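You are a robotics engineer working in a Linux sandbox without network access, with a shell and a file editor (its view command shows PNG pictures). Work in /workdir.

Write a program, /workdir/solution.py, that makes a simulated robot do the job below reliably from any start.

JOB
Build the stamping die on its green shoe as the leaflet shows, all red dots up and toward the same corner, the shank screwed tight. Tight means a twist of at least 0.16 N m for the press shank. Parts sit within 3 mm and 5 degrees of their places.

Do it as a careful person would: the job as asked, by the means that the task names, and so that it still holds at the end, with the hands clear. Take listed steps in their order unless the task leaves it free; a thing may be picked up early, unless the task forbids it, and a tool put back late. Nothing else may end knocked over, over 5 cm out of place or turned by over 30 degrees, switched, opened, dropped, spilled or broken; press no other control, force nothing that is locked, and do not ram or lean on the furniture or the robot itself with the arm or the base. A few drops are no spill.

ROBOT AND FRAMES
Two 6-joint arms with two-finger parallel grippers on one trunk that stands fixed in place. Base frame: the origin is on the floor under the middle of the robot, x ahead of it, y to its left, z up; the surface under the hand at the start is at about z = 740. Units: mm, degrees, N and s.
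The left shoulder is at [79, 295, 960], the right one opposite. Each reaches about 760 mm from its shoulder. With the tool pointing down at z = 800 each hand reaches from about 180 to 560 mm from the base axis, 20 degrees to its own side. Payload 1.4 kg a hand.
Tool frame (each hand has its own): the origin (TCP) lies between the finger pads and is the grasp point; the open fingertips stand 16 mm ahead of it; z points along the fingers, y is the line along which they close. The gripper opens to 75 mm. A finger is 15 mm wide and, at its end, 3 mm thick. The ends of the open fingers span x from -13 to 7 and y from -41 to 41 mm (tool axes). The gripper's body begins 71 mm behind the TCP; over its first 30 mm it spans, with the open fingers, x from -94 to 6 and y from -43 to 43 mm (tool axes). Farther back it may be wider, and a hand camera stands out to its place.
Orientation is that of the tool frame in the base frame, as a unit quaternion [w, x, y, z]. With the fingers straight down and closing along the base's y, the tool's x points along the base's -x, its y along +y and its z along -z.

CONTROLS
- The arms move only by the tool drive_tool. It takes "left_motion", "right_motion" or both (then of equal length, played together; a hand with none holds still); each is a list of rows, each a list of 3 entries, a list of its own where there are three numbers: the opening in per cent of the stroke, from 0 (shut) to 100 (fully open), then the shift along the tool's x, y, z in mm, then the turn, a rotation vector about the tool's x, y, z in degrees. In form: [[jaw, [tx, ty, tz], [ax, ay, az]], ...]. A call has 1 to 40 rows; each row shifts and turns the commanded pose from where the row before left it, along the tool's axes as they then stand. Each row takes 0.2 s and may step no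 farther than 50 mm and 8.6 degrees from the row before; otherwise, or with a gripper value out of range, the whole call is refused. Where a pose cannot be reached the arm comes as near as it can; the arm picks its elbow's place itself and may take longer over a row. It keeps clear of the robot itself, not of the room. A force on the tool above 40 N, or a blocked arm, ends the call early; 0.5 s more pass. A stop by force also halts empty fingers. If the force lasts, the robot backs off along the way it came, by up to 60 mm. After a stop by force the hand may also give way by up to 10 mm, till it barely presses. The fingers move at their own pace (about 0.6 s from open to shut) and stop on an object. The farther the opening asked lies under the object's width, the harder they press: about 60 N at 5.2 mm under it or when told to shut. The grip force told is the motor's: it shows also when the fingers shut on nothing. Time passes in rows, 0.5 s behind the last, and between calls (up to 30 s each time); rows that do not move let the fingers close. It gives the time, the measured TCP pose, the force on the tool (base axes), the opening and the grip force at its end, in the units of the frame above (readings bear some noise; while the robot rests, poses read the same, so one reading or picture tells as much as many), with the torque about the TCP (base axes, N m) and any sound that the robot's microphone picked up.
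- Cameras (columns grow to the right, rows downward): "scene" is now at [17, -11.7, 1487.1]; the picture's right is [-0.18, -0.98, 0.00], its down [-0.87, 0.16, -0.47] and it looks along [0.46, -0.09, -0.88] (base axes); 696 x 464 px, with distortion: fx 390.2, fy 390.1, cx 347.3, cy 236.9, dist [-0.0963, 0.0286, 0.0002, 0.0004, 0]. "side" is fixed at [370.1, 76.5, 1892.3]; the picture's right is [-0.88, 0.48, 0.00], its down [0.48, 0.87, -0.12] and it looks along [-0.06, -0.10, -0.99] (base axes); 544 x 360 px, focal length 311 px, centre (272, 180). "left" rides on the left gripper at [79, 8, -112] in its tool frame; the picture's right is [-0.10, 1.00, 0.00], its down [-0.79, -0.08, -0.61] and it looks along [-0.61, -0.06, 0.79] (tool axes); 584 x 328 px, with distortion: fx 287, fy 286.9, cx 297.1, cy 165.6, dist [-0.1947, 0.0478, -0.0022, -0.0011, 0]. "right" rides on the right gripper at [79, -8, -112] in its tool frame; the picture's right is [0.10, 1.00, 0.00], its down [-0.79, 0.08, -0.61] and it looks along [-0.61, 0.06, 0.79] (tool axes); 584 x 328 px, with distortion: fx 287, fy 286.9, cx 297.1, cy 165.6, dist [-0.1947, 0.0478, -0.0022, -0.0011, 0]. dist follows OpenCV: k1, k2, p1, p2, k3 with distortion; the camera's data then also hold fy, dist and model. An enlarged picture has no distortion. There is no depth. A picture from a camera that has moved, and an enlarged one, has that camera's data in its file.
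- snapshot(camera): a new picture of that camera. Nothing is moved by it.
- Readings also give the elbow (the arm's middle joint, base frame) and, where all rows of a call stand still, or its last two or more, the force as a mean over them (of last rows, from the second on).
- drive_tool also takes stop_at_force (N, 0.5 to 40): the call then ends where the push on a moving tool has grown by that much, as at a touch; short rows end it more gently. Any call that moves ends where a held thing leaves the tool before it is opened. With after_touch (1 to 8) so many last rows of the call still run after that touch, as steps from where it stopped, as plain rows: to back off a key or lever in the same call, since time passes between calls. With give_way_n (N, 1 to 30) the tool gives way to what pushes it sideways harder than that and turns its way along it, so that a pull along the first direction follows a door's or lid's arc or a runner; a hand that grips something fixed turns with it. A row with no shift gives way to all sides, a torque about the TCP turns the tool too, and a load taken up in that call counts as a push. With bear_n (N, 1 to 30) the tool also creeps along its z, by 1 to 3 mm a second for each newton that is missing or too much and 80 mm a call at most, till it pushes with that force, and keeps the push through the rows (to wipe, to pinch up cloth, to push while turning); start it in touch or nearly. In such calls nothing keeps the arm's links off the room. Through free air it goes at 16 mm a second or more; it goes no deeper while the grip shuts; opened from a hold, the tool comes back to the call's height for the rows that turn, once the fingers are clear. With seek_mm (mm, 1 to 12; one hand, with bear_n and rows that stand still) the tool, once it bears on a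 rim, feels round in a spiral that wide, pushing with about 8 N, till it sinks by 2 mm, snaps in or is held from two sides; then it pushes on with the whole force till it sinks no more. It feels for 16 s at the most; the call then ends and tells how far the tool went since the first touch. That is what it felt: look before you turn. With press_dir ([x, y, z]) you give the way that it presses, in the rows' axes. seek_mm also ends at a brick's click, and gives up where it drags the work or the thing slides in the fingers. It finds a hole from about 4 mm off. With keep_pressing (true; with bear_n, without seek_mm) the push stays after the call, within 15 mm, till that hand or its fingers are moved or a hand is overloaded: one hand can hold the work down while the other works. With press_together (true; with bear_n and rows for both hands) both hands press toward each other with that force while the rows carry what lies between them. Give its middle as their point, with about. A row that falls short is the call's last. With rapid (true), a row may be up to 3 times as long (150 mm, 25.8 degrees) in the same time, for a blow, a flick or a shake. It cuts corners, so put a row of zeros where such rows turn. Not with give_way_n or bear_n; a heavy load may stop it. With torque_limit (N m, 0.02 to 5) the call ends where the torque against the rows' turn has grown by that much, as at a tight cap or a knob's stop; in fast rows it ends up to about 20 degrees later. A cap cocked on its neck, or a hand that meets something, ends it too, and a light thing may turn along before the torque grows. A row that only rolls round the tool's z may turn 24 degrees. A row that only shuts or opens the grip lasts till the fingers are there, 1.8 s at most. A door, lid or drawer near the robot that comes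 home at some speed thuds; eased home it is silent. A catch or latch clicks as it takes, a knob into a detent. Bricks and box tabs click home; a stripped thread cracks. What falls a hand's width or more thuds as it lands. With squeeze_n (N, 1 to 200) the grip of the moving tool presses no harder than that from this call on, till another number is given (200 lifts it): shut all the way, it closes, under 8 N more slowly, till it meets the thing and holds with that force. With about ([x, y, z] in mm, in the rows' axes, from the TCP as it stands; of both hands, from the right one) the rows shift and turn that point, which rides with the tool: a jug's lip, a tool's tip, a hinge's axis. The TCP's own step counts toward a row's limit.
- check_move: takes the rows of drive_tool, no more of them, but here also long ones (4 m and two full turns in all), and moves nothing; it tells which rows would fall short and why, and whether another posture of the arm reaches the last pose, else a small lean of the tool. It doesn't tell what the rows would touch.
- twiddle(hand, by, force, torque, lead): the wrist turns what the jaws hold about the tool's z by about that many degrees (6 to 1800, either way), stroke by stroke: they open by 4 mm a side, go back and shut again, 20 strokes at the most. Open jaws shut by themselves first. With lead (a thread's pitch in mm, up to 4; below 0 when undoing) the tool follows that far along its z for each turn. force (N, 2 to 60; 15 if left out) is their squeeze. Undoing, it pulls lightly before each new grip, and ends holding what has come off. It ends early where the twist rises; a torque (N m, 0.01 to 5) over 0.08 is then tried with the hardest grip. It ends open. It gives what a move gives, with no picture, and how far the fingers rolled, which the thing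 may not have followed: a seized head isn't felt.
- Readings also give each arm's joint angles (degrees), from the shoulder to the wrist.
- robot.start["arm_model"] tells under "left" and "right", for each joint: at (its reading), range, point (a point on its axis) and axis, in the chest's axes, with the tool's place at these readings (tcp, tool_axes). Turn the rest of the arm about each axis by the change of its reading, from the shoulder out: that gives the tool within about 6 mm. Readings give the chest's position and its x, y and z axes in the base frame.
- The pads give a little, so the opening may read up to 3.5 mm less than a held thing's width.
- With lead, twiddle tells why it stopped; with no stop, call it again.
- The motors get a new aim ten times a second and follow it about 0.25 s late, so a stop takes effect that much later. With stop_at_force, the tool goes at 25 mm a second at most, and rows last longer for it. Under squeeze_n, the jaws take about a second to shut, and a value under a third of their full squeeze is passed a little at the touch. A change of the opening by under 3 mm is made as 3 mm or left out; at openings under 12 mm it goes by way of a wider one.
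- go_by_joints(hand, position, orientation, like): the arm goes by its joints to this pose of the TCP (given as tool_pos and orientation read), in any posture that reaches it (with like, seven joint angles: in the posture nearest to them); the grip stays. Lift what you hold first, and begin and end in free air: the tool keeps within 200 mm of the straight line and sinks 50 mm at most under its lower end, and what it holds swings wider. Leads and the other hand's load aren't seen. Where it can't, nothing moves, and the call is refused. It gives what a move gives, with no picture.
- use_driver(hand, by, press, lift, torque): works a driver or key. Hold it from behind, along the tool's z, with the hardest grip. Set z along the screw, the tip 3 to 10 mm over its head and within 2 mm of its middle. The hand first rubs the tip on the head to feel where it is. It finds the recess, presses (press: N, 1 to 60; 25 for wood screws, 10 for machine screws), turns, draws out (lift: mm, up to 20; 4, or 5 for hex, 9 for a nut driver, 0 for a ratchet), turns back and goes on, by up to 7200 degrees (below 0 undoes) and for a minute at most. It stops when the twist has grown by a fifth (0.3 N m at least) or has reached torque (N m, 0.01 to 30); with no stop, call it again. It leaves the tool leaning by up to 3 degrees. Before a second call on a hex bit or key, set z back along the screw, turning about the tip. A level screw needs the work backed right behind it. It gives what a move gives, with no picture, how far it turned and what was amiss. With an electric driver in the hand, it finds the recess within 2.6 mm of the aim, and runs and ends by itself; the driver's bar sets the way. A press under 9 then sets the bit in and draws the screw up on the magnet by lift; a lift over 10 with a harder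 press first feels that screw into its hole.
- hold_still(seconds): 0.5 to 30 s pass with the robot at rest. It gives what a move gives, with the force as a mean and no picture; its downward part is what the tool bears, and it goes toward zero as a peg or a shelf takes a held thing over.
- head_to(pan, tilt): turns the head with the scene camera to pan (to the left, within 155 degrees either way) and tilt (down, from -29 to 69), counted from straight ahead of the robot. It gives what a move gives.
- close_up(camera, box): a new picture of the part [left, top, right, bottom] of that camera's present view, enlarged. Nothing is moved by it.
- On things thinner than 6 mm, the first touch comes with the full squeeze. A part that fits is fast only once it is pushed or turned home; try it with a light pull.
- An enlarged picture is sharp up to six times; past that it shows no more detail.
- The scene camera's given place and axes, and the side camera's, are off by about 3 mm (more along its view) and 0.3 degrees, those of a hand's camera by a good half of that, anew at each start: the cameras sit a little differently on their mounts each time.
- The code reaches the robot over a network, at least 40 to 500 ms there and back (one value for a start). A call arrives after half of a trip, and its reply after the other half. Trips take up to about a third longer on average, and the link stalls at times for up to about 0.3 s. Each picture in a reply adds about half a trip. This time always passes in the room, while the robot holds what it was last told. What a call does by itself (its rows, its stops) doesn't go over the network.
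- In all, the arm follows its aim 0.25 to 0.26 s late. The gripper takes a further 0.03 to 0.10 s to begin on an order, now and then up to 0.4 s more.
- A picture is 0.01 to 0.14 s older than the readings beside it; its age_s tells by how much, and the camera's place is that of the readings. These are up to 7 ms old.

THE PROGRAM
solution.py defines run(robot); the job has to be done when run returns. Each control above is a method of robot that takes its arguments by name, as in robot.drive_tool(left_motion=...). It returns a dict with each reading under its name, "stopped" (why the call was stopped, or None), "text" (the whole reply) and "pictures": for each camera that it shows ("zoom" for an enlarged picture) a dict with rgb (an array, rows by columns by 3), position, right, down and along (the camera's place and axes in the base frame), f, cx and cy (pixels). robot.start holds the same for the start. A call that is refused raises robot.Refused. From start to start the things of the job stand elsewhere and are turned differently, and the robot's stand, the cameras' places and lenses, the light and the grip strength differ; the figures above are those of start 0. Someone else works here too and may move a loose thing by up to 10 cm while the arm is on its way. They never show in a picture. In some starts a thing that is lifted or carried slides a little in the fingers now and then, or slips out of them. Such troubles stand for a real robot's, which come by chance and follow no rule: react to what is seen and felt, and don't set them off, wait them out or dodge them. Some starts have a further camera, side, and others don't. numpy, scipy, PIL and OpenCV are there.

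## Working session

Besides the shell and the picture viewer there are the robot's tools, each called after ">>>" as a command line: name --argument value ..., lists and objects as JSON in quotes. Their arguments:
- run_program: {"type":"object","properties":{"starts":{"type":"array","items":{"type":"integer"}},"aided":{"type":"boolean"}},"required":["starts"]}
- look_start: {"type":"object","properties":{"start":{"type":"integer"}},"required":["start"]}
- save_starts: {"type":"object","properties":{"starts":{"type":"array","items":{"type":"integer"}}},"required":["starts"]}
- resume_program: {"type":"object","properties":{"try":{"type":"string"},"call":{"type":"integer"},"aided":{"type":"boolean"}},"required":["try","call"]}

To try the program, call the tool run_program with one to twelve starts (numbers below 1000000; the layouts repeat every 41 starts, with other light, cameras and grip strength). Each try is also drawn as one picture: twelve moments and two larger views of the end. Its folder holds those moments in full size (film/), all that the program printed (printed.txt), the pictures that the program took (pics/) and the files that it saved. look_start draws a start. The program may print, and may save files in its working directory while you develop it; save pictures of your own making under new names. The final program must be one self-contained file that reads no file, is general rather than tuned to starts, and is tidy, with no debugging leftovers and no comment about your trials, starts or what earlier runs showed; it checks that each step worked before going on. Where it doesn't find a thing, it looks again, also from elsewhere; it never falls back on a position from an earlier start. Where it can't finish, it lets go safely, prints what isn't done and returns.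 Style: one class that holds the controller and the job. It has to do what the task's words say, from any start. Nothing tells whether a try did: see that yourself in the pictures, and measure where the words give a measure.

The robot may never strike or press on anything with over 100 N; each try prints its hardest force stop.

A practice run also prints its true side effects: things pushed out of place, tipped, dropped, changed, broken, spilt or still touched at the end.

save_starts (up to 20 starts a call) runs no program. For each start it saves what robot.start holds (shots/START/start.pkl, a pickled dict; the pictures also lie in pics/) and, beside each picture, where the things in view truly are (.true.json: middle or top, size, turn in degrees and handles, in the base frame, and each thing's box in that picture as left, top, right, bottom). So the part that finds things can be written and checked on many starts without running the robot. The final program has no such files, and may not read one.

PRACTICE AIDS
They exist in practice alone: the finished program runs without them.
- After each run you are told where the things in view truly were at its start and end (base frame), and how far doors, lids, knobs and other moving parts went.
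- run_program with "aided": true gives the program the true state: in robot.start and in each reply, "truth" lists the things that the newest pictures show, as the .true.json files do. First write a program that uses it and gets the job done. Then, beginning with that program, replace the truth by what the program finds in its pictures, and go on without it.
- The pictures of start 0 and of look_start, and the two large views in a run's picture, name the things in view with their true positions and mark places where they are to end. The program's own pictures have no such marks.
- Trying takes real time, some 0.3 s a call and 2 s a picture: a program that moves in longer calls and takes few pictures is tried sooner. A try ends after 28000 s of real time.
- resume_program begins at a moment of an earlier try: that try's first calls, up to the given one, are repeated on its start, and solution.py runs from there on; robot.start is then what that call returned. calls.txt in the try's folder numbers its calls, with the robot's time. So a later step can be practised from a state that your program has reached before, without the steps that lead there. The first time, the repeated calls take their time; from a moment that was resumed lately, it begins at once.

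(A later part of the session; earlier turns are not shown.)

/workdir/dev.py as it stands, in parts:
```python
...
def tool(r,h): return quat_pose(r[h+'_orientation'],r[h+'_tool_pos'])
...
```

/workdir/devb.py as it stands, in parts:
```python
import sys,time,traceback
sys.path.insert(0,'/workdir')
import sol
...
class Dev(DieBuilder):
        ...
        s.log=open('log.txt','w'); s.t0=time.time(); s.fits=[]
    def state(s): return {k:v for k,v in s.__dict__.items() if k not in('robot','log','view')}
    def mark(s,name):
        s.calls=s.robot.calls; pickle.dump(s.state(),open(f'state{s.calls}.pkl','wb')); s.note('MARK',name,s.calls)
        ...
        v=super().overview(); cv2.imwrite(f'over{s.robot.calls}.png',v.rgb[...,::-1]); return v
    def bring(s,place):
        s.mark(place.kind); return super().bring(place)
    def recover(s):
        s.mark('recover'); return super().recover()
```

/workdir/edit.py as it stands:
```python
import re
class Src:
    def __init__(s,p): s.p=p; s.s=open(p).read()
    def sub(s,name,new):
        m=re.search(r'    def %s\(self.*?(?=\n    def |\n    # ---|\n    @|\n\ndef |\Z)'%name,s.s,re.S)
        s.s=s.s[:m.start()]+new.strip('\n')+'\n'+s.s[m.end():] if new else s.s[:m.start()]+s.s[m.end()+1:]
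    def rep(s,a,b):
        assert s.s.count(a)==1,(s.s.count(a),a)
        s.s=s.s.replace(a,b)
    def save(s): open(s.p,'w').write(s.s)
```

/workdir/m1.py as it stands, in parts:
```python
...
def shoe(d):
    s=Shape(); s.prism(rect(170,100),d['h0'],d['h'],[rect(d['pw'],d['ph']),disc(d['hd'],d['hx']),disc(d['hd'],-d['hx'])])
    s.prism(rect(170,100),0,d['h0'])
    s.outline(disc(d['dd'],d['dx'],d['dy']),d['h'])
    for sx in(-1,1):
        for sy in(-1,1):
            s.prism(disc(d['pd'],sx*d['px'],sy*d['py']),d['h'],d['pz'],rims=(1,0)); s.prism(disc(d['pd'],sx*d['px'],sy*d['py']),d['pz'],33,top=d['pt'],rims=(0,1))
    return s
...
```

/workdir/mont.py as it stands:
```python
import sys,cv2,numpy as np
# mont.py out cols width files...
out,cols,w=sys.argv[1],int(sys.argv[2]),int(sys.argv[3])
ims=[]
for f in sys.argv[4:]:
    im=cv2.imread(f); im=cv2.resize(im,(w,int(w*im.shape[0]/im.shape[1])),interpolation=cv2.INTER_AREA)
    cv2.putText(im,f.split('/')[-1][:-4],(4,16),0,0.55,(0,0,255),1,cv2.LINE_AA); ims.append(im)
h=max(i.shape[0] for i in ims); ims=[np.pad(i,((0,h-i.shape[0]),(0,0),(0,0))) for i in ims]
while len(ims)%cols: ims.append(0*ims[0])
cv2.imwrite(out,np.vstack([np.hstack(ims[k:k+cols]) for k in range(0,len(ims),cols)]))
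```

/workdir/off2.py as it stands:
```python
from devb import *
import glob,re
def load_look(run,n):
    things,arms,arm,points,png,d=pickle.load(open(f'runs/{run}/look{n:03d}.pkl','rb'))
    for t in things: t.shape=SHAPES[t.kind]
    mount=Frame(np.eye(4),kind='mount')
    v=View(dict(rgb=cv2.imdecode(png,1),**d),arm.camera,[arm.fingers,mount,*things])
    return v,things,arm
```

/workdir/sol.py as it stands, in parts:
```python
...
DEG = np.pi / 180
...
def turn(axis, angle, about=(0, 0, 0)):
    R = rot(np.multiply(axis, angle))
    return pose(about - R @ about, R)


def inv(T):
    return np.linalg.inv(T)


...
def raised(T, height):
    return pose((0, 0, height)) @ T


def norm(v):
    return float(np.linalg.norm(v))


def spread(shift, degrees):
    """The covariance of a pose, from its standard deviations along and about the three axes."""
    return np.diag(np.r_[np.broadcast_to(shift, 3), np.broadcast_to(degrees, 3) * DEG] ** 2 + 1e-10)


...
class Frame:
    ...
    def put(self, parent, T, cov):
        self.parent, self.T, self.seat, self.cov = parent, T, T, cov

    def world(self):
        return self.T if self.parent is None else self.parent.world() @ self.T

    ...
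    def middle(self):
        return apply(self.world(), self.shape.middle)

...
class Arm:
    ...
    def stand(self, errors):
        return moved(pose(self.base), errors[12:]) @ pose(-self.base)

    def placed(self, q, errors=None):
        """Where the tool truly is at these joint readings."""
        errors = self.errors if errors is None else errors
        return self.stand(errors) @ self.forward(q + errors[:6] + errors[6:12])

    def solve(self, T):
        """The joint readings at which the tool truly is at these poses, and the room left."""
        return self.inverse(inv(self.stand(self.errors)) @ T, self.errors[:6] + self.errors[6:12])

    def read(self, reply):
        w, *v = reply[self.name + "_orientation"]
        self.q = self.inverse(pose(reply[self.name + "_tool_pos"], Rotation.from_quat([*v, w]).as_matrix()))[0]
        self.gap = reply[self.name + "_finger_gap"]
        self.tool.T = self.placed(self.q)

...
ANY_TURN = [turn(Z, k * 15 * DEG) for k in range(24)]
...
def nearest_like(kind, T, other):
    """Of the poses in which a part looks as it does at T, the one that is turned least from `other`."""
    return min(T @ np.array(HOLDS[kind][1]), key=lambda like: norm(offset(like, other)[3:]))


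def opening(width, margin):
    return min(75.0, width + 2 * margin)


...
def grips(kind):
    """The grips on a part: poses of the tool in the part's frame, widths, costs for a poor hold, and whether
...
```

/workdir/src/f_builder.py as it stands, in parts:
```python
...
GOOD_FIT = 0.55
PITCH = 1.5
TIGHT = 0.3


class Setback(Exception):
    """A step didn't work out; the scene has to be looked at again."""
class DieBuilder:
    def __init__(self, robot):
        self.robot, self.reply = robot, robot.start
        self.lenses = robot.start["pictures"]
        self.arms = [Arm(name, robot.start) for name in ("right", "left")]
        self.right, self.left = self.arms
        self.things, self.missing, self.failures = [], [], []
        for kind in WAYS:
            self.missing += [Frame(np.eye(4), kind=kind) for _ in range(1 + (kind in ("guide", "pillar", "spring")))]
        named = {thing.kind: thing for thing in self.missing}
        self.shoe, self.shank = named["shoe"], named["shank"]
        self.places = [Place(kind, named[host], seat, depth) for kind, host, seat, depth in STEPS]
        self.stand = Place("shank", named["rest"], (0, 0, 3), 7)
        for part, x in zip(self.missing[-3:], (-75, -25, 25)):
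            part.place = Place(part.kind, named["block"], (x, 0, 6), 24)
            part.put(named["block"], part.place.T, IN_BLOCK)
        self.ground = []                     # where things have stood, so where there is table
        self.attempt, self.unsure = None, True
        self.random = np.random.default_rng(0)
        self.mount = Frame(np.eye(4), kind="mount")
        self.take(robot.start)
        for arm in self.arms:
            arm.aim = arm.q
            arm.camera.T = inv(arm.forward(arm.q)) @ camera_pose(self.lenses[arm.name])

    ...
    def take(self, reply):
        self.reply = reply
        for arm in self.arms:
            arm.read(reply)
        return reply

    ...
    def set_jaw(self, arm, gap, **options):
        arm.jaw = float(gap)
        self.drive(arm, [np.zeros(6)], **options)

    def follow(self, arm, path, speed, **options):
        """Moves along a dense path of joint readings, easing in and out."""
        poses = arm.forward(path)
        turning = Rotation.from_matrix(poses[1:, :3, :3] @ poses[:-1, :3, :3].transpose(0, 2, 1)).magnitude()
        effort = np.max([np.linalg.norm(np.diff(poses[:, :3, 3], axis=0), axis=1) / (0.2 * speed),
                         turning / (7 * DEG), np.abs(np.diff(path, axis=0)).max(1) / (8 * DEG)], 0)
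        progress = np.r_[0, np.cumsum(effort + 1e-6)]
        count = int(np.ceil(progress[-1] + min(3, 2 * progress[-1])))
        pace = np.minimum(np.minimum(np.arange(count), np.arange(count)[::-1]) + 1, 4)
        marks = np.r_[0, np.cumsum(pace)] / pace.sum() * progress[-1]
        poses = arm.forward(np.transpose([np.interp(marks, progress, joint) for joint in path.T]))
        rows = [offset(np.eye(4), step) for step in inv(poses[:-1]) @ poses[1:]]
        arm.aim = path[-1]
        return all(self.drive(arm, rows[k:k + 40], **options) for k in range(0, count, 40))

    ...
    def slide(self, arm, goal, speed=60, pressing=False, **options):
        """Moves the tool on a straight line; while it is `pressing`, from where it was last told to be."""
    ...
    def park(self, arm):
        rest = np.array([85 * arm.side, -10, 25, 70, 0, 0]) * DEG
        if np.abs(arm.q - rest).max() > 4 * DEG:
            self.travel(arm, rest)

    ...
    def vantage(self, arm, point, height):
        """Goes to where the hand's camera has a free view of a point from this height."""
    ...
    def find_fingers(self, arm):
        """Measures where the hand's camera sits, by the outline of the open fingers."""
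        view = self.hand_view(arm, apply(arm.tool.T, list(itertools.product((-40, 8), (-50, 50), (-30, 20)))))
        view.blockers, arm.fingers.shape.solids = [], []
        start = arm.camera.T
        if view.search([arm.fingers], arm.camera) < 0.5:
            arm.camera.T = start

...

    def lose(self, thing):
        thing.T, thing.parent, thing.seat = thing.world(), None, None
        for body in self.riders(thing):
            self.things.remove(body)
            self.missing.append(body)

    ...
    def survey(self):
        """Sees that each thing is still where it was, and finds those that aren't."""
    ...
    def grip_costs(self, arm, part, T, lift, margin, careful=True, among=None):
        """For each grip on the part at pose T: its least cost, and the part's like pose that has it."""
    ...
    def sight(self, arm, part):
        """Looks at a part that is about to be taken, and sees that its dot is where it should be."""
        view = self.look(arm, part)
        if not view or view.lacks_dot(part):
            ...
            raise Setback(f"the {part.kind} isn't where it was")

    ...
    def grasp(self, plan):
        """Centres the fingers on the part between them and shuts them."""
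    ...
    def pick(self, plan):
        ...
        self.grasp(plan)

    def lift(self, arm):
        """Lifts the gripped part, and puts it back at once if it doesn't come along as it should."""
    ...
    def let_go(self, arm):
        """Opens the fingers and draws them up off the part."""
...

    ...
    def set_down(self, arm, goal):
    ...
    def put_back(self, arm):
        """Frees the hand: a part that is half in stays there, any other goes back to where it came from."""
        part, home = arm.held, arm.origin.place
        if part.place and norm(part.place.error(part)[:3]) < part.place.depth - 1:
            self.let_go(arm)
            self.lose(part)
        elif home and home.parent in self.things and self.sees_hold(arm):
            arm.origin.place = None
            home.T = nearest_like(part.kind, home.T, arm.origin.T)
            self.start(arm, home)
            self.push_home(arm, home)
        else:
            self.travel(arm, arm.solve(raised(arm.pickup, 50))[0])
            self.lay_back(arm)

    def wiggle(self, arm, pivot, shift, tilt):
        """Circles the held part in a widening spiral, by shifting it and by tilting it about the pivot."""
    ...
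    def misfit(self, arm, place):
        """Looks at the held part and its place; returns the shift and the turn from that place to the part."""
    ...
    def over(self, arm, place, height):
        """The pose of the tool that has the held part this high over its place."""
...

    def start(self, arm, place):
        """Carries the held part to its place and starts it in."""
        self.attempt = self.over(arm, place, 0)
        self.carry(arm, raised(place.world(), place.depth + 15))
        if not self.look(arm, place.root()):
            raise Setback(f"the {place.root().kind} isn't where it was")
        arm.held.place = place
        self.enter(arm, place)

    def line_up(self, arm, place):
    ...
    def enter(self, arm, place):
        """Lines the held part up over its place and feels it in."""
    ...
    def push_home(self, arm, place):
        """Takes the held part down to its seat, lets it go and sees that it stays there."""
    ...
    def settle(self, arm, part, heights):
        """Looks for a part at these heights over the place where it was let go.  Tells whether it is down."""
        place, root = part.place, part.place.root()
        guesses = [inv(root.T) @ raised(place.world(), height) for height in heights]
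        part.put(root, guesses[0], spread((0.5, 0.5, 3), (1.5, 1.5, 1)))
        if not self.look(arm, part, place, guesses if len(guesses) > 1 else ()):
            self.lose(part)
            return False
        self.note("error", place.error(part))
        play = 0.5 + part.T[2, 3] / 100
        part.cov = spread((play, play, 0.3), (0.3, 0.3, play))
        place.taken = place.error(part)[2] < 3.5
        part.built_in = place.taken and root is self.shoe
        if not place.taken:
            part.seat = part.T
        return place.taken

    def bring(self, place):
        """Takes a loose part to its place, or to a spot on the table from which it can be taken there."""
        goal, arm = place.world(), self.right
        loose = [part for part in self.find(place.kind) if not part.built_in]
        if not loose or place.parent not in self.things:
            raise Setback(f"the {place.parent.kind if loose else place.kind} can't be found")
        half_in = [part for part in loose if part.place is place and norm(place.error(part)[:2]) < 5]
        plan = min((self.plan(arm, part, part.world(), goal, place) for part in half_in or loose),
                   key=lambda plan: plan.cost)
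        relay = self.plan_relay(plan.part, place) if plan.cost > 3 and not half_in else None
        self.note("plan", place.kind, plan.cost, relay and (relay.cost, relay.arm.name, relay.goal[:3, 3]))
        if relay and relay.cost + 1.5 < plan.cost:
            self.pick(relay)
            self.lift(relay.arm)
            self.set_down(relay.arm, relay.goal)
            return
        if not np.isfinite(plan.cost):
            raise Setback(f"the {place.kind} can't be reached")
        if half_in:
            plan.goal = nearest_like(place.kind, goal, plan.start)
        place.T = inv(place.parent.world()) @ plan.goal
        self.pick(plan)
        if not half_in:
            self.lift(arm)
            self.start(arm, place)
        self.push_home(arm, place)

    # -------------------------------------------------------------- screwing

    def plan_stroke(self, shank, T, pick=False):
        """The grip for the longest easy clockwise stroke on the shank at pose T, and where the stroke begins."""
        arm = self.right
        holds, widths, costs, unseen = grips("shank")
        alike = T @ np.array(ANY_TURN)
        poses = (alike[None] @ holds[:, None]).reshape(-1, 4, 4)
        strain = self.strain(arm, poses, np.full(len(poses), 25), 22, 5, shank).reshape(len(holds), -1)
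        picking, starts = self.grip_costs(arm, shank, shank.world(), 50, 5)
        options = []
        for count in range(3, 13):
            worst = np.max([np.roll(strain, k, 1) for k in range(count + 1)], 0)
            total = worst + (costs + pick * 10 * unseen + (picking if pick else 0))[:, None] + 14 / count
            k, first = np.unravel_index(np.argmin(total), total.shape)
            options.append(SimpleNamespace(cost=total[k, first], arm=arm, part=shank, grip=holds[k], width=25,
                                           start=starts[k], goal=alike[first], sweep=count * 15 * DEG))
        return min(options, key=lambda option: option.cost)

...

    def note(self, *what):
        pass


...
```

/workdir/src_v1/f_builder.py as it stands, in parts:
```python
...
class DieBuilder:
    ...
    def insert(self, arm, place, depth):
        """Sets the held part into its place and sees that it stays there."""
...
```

```bash
cd /workdir && python - <<'E'
import sys; sys.path.insert(0,'/workdir')
from edit import Src
f=Src('/workdir/src/f_builder.py')
f.rep("turning / (7 * DEG)","turning / (min(7, speed / 8) * DEG)")
f.rep("PITCH = 1.5\nTIGHT = 0.3\n","PITCH = 1.5\nSEATED, TIGHT = 0.15, 0.28              # the twists in N m at which the shank's run-in and its tightening end\n")
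f.rep('''        """Carries the held part to its place and starts it in."""
''','''        """Carries the held part over its place."""
''')
f.rep("def start(self, arm, place):","def approach(self, arm, place):")
f.rep("        arm.held.place = place\n        self.enter(arm, place)\n","        arm.held.place = place\n")
f.rep("            self.start(arm, home)\n","            self.approach(arm, home)\n            self.enter(arm, home)\n")
f.rep("            self.start(arm, place)\n        self.push_home(arm, place)\n","            self.approach(arm, place)\n            self.enter(arm, place)\n        self.push_home(arm, place)\n        return True\n")
f.rep('''from which it can be taken there."""
        goal, arm = place.world(), self.right
''','''from which it can be taken there.
        Tells whether the place is filled."""
        if place.taken:
            return True
        goal, arm = place.world(), self.right
''')
f.rep("            self.set_down(relay.arm, relay.goal)\n            return\n","            self.set_down(relay.arm, relay.goal)\n            return False\n")
a=f.s.index('    def plan_stroke('); b=f.s.index('    def note(self')
f.s=f.s[:a]+'''    def plan_stroke(self, place, started):
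        """The grip for a long and easy clockwise stroke on the shank in its place, and where the stroke begins."""
        arm, shank = self.right, self.shank
        holds, widths, costs, unseen = grips("shank")
        alike = raised(place.world(), 3) @ np.array(ANY_TURN)
        poses = (alike[None] @ holds[:, None]).reshape(-1, 4, 4)
        strain = self.strain(arm, poses, np.full(len(poses), widths[0]), 20, 6, shank).reshape(len(holds), -1)
        picking, starts = self.grip_costs(arm, shank, shank.world(), 50, 5)
        options = []
        for count in range(2, 13):
            worst = np.max([np.roll(strain, k, 1) for k in range(count + 1)], 0)
            total = worst + (costs + (0 if started else picking + 10 * unseen))[:, None] + 14 / count
            k, first = np.unravel_index(np.argmin(total), total.shape)
            start = nearest_like("shank", shank.world(), alike[first]) if started else starts[k]
            options.append(SimpleNamespace(cost=total[k, first], arm=arm, part=shank, grip=holds[k], width=widths[k],
                                           start=start, goal=raised(alike[first], -3), sweep=count * 15 * DEG))
        return min(options, key=lambda option: option.cost)

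    def swing(self, arm, place, angle, sink=0, speed=100, pressing=False, **options):
        """Turns the tool about the upright axis of a place.  Tells whether nothing stopped it."""
        T, axis = arm.placed(arm.aim if pressing else arm.q), place.world()[:3, 3]
        poses = [raised(turn(Z, s * angle, axis) @ T, -s * sink) for s in np.linspace(0, 1, 40)]
        return self.follow(arm, arm.solve(np.array(poses))[0], speed, **options)

    def swing_back(self, arm, place):
        """Takes the tool back to where the strokes begin."""
        self.swing(arm, place, (np.pi / 2 - place.error(self.shank)[5]) % (2 * np.pi) - np.pi / 2)

    def catch_thread(self, arm, place, sweep):
        """Presses the held shank into the mouth of its hole and turns it, till a light pull shows that it holds."""
        for attempt in range(4):
            self.line_up(arm, place)
            self.slide(arm, self.over(arm, place, place.depth - 4), 20)
            if attempt or self.misfit(arm, place)[2] > place.depth:
                self.wiggle(arm, place.world()[:3, 3], 1.5 + attempt, 0)
            self.swing(arm, place, -sweep, 0.5, pressing=True, torque_limit=TIGHT)
            self.slide(arm, raised(arm.tool.T, 4), 20, pressing=True)
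            if self.misfit(arm, place)[2] < place.depth + 0.8:
                self.slide(arm, raised(arm.placed(arm.aim), -4), 20, pressing=True)
                self.misfit(arm, place)
                return
            self.slide(arm, raised(arm.tool.T, 4))
            self.swing_back(arm, place)
        raise Setback("the shank's thread doesn't catch")

    def regrip(self, plan, place):
        """Opens the fingers round the shank, goes back to where the strokes begin and grips it again."""
        arm, shank, root = plan.arm, self.shank, place.root()
        height, arm.held = place.error(shank)[2], None
        shank.put(root, inv(root.T) @ shank.world(), spread((0.7, 0.7, 0.7), (1, 1, 1)))
        self.set_jaw(arm, opening(plan.width, 6))
        self.swing_back(arm, place)
        shank.put(root, inv(root.T) @ raised(place.world(), height), shank.cov)
        self.sight(arm, shank)
        self.grasp(plan)

    def run_in(self, plan, place):
        """Turns the shank down stroke by stroke till its collar meets the plate, and then tightens it slowly."""
        arm, turned = plan.arm, 0
        first = place.error(self.shank)[2]
        for _ in range(int(place.depth / PITCH * 2 * np.pi / plan.sweep) + 8):
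            self.regrip(plan, place)
            ran = self.swing(arm, place, -plan.sweep, 1.5 + plan.sweep / 4, torque_limit=SEATED)
            error = self.misfit(arm, place)
            turned += abs(error[5])
            if not ran:
                self.regrip(plan, place)
                ran = self.swing(arm, place, -min(plan.sweep, 40 * DEG), 1, 12, torque_limit=TIGHT)
                twist = self.reply[arm.name + "_wrist_torque"][2]
                if (not ran or twist > TIGHT + 0.1) and self.misfit(arm, place)[2] < 1.5:
                    return
            if error[2] > place.depth - 1.5 and turned > 4 * np.pi:
                break
        raise Setback("the shank doesn't go down")

    def screw_in(self, place):
        """Stands the shank in its rest, or from there screws it into the top plate.  Tells whether it is tight."""
        arm, shank = self.right, self.shank
        started = shank.place is place and shank in self.things
        if not started and not self.stand.taken:
            self.bring(self.stand)
            return False
        plan = self.plan_stroke(place, started)
        self.note("plan stroke", plan.cost, plan.sweep / DEG, np.degrees(np.arccos(-(plan.goal @ plan.grip)[2, 2])))
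        if not np.isfinite(plan.cost):
            raise Setback("the shank can't be turned")
        place.T = inv(place.parent.world()) @ plan.goal
        self.pick(plan)
        if not started:
            self.lift(arm)
            self.approach(arm, place)
            self.catch_thread(arm, place, plan.sweep)
        self.run_in(plan, place)
        self.let_go(arm)
        return self.settle(arm, shank, [0])

    def straighten(self, place):
        """Sets the top plate square over the shoe, since the tightening leans the pillars.  Tells whether it was."""
        def is_square(error, limit):
            return norm(error[:2]) < limit and abs(error[5]) < limit * DEG

        arm, plate = self.right, self.shank.place.parent
        if plate not in self.things:
            raise Setback("the top plate can't be found")
        self.vantage(arm, plate.middle(), 200)
        self.sight(arm, plate)
        self.note("error", place.error(plate))
        if is_square(place.error(plate), 1.2 + 0.3 * self.straightenings):
            return True
        self.straightenings += 1
        plan = self.plan(arm, plate, plate.world(), place.world(), place)
        if not np.isfinite(plan.cost):
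            raise Setback("the top plate can't be reached")
        place.T = inv(self.shoe.T) @ nearest_like(plate.kind, place.world(), plan.start)
        self.pick(plan)
        for _ in range(4):
            self.slide(arm, self.over(arm, place, place.error(plate)[2] - 0.5), 20)
            if is_square(self.misfit(arm, place), 0.6):
                break
        self.let_go(arm)
        self.settle(arm, plate, [0])
        return False

    # ------------------------------------------------------------- the whole

    def free_hands(self):
        for arm in self.arms:
            if arm.held:
                self.put_back(arm)
            elif arm.jaw == 0:
                self.set_jaw(arm, opening(arm.width, 4))

    def persist(self, work, place):
        """Works at a place till that is done, with a fresh look round after each setback.  Tells whether it is."""
        for _ in range(10):
            try:
                if self.unsure:
                    self.free_hands()
                    self.survey()
                    self.unsure = False
                if work(place):
                    return True
            except (Setback, self.robot.Refused) as trouble:
                print(f"Setback: {trouble}.")
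                self.note("SETBACK", trouble)
                self.failures += [] if self.attempt is None else [self.attempt]
                self.attempt, self.unsure = None, True
        return False

    def withdraw(self):
        """Lets go of what is still held and takes both hands clear of the work."""
        for _ in range(3):
            try:
                self.free_hands()
                for arm in self.arms:
                    self.park(arm)
                return
            except (Setback, self.robot.Refused) as trouble:
                print(f"Setback: {trouble}.")

    def build(self):
        for arm in self.arms:
            self.find_fingers(arm)
        self.take(self.robot.head_to(pan=-8, tilt=55))
        *stack, top, shank = self.places
        steps = [(f"set in the {place.kind}", self.bring, place) for place in (*stack, top)]
        steps += [("screw the shank tight", self.screw_in, shank), ("square up the stack", self.straighten, top)]
        while steps and self.persist(*steps[0][1:]):
            steps.pop(0)
        self.withdraw()
        print("Not done: " + ", ".join(step[0] for step in steps) + "." if steps else "The die is built.")

'''+f.s[b:]
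f.rep("        self.attempt, self.unsure = None, True\n        self.random","        self.attempt, self.unsure, self.straightenings = None, True, 0\n        self.random")
f.rep("        first = place.error(self.shank)[2]\n","")
f.rep('''        place.taken = place.error(part)[2] < 3.5
''','''        place.taken = place.error(part)[2] < 3.5
''')
f.rep('''    def lose(self, thing):
''','''    def lose(self, thing):
        if thing.place:
            thing.place.taken = False
''')
f.save()
E
python build.py; python - <<'E'
s=open('/workdir/devb.py').read()
s=s[:s.index("    def bring(s,place):")]+'''    def bring(s,place):
        if not place.taken: s.mark(place.kind)
        return super().bring(place)
    def free_hands(s):
        s.mark('recover'); return super().free_hands()
    def plan_stroke(s,*a):
        s.mark('stroke'); return super().plan_stroke(*a)
    def straighten(s,*a):
        s.mark('straighten'); return super().straighten(*a)
    def go_on(s):
        s.find_fingers=lambda arm:0; s.__dict__.setdefault('straightenings',0)
        s.build()
'''
s=s.replace("if k not in('robot','log','view')","if k not in('robot','log','view','find_fingers')")
open('/workdir/devb.py','w').write(s)
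E
cat > res.sh <<'E'
#!/bin/bash
# res.sh RUN CALL : solution.py that resumes from a state ; no args: fresh dev wrapper
if [ -n "$1" ]; then A="b=Dev(robot,'$1/state$2.pkl')"; G=go_on; else A="b=Dev(robot)"; G=build; fi
cat > /workdir/solution.py <<EE
import sys
sys.path.insert(0,'/workdir')
from devb import *
def run(robot):
    $A
    try: b.$G()
    except Exception: b.note(traceback.format_exc()); print('EXC')
    b.note('real',time.time()-b.t0)
EE
E
chmod +x res.sh; ./res.sh 019_start18 458
```

```text
1773 lines
```

>>> resume_program --try "019_start18" --call 458

```text
start 18: the program ran to its end; ended at 988 s after 121 calls; force stops 0; side effects: none; picture: runs/025_start18/film.png
truly, at the start (base frame, mm): die shoe middle [397.0, -183.0, 756.0], turned 16.0 degrees; die insert middle [491.0, 164.0, 750.0], turned 136.0 degrees; guide pillar middle [459.0, -438.0, 802.0], turned -82.0 degrees; strip guide middle [262.0, -328.0, 747.0], turned 142.0 degrees; die spring middle [548.0, -286.0, 756.0], turned -155.0 degrees; guide pillar middle [466.0, -488.0, 802.0], turned -82.0 degrees; strip guide middle [397.0, -339.0, 747.0], turned 77.0 degrees; die spring middle [304.0, -464.0, 756.0], turned 2.0 degrees; stripper plate middle [308.0, 26.0, 744.0], turned -102.0 degrees; punch plate middle [450.0, -9.0, 746.0], turned -93.0 degrees; round punch middle [473.0, -537.0, 775.0], turned -82.0 degrees; square punch middle [591.0, -392.0, 769.0], turned 4.0 degrees; top plate middle [553.0, -76.0, 749.0], turned 80.0 degrees; press shank middle [336.0, -383.0, 753.0], turned 47.0 degrees; shank rest middle [380.0, -540.0, 745.0], turned -90.0 degrees; tool block middle [470.0, -512.0, 755.0], turned -82.0 degrees
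truly, at the end (base frame, mm): die shoe middle [397.0, -183.0, 756.0], turned 16.0 degrees; die insert middle [397.0, -183.0, 764.0], turned 16.0 degrees; guide pillar middle [453.0, -168.0, 802.0], turned 16.0 degrees; strip guide middle [389.0, -156.0, 771.0], turned -164.0 degrees; die spring middle [454.0, -167.0, 802.0], turned 57.0 degrees; guide pillar middle [342.0, -199.0, 802.0], turned 63.0 degrees; strip guide middle [405.0, -211.0, 771.0], turned 15.0 degrees; die spring middle [342.0, -199.0, 802.0], turned 17.0 degrees; stripper plate middle [398.0, -183.0, 782.0], turned 16.0 degrees; punch plate middle [397.0, -183.0, 824.0], turned 16.0 degrees; round punch middle [382.0, -187.0, 810.0], turned -75.0 degrees; square punch middle [409.0, -180.0, 810.0], turned 15.0 degrees; top plate middle [398.0, -183.0, 839.0], turned 16.0 degrees; press shank middle [398.0, -183.0, 865.0], turned 106.0 degrees; shank rest middle [380.0, -540.0, 745.0], turned -90.0 degrees
The die is built.
```

```bash
cd /workdir && python lg.py runs/025_start18; python lg.py runs/025_start18 900 990 150 | grep -v ' hold \| look \| r 1 ' | sed 's/gap.*\(5[89]\|60\)\...//' | tail -24
```

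```text
750.6 #459 stroke 1.3 180.0 0.2 (0.6,0d,z10) (0.2,0d,z6) (0.0,180d,z5) (0.2,179d,z5) (0.5,179d,z4) (0.8,180d,z3) (0.5,179d,z2) (0.4,179d,z2) (0.4,179d,z1) (0.8,179d,z-0) (0.6,168d,z-0) (0.2,7d,z-0) (0.3,0d,z-0)
953.8 #556 (0.4,2d,z-0) (0.4,1d,z-0) (0.6,1d,z-0) (0.8,0d,z0) (0.8,0d,z-0) (0.5,1d,z2)
978.8 #576 (0.8,0d,z0)
982.5 #578 recover
 987.6 real 341.83

 949.7 error [0.2 0.1 -0.1 | -0.2 0.1 -7.2]
 953.8 . r 6 miss [-0.1 -0.6 -1.5 | -0.1 0.2 -0.2] F [0.5, 0.9, -0.2] Tz 0.0 gap 31.70 0.10 
 953.8 error [0.2 0.2 -0.2 | 0.3 0.2 0.1]
 953.8 MARK straighten 556
 956.0 . r 3 miss [-0.2 1.1 1.0 | 0.3 -0.3 0.3] F [-1.1, -0.1, -0.6] Tz 0.1 gap 75.00 0.00 
 956.0 error [-0.4 -0.1 -0.0 | 0.1 -0.0 -2.3]
 960.4 . r 13 miss [0.9 -0.3 1.8 | -0.2 0.2 -0.4] F [-0.1, 0.3, -0.5] Tz 0.0 gap 75.00 0.00 
 962.8 . r 4 miss [-0.9 0.1 -0.9 | -0.0 0.1 -0.1] F [0.0, 0.2, 0.4] Tz -0.0 gap 68.00 0.00 
 965.4 . r 5 miss [-0.1 0.3 0.4 | 0.0 -0.1 -0.1] F [0.3, -0.1, -0.6] Tz 0.0 gap 68.00 0.10 
 969.2 . r 3 miss [-0.0 -0.4 0.4 | 0.0 -0.1 -1.2] F [0.1, 1.0, 2.7] Tz -0.1 gap 55.90 50.80 
 969.2 error [0.0 -0.4 -0.2 | 0.2 -0.2 -1.5]
 971.3 . r 2 miss [-0.5 0.7 0.3 | 0.0 0.2 -0.2] F [-2.0, -0.8, 3.0] Tz -0.2 gap 55.90 51.50 
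 971.3 error [-0.0 -0.6 -0.0 | -0.0 -0.3 -0.7]
 973.0 error [-0.1 -0.8 0.0 | -0.1 -0.2 -0.2]
 974.8 error [-0.2 -0.8 -0.1 | -0.2 -0.1 0.2]
 978.8 . r 6 miss [0.9 -0.2 -2.2 | 0.1 0.1 0.1] F [1.5, 0.8, -0.3] Tz -0.0 gap 63.00 0.00 
 978.8 error [-0.4 -0.3 1.9 | 0.6 0.2 0.2]
 978.8 MARK straighten 576
 982.5 . r 10 miss [-0.3 -1.1 1.2 | -0.0 0.1 0.2] F [-1.5, 0.2, -0.7] Tz 0.0 gap 75.00 0.10 
 982.5 error [0.7 -0.5 0.1 | 0.1 -0.1 0.2]
 982.5 MARK recover 578
 987.6 . r 18 miss [-0.4 2.2 0.6 | 0.2 -0.0 -0.2] F [-0.3, 0.0, 0.5] Tz -0.1 gap 75.00 0.00 
 987.6 real 341.83
```

View /workdir/runs/025_start18/film.png

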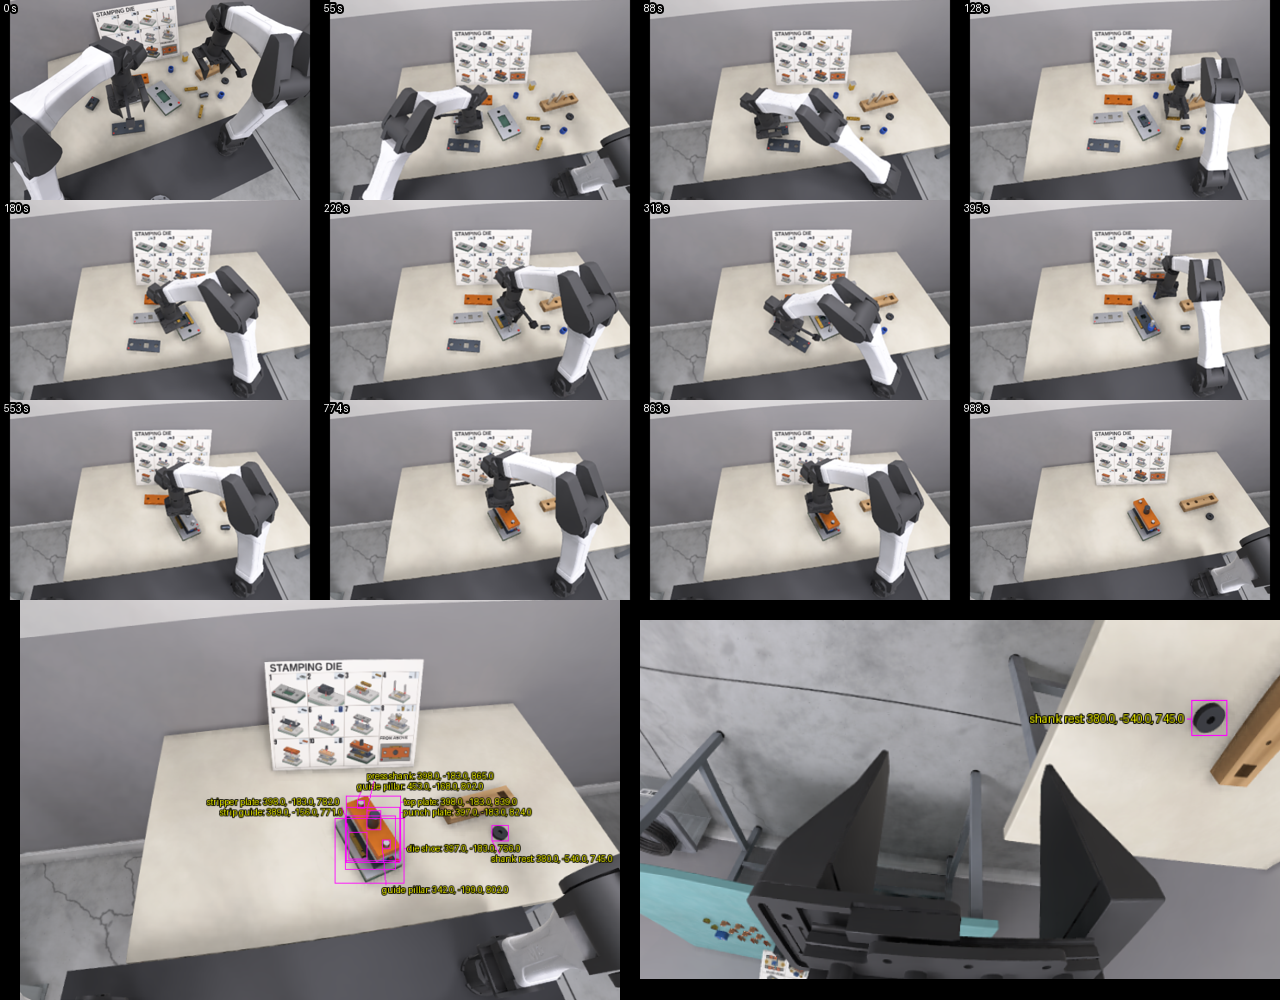

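```bash
cd /workdir && ls && wc -l src/*.py sol.py && cat res.sh && cat solution.py
```

```text
__pycache__
build.py
c1.py
c2.py
c3.py
c4.py
cal.pkl
dev.py
devb.py
edit.py
kin.py
lg.py
m1.py
m2.py
m3.py
meas.py
mont.py
o1.txt
o2.txt
off.py
off2.py
pics
probe2.pkl
q1.py
q2.py
q3.py
q4.py
q5.py
q6.py
q7.py
q8.py
res.sh
runs
sc.py
shots
sol.py
solution.py
src
src_v1
start0
sv.py
t1.py
t2.py
tools_list.py
v
vis.py
wrap_build.py
wrap_dev.py
    73 src/a_geometry.py
   248 src/b_shapes.py
   339 src/c_sight.py
   109 src/d_arm.py
    87 src/e_hand.py
   917 src/f_builder.py
  1773 sol.py
  3546 total
#!/bin/bash
# res.sh RUN CALL : solution.py that resumes from a state ; no args: fresh dev wrapper
if [ -n "$1" ]; then A="b=Dev(robot,'$1/state$2.pkl')"; G=go_on; else A="b=Dev(robot)"; G=build; fi
cat > /workdir/solution.py <<EE
import sys
sys.path.insert(0,'/workdir')
from devb import *
def run(robot):
    $A
    try: b.$G()
    except Exception: b.note(traceback.format_exc()); print('EXC')
    b.note('real',time.time()-b.t0)
EE
import sys
sys.path.insert(0,'/workdir')
from devb import *
def run(robot):
    b=Dev(robot,'019_start18/state458.pkl')
    try: b.go_on()
    except Exception: b.note(traceback.format_exc()); print('EXC')
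    b.note('real',time.time()-b.t0)
```

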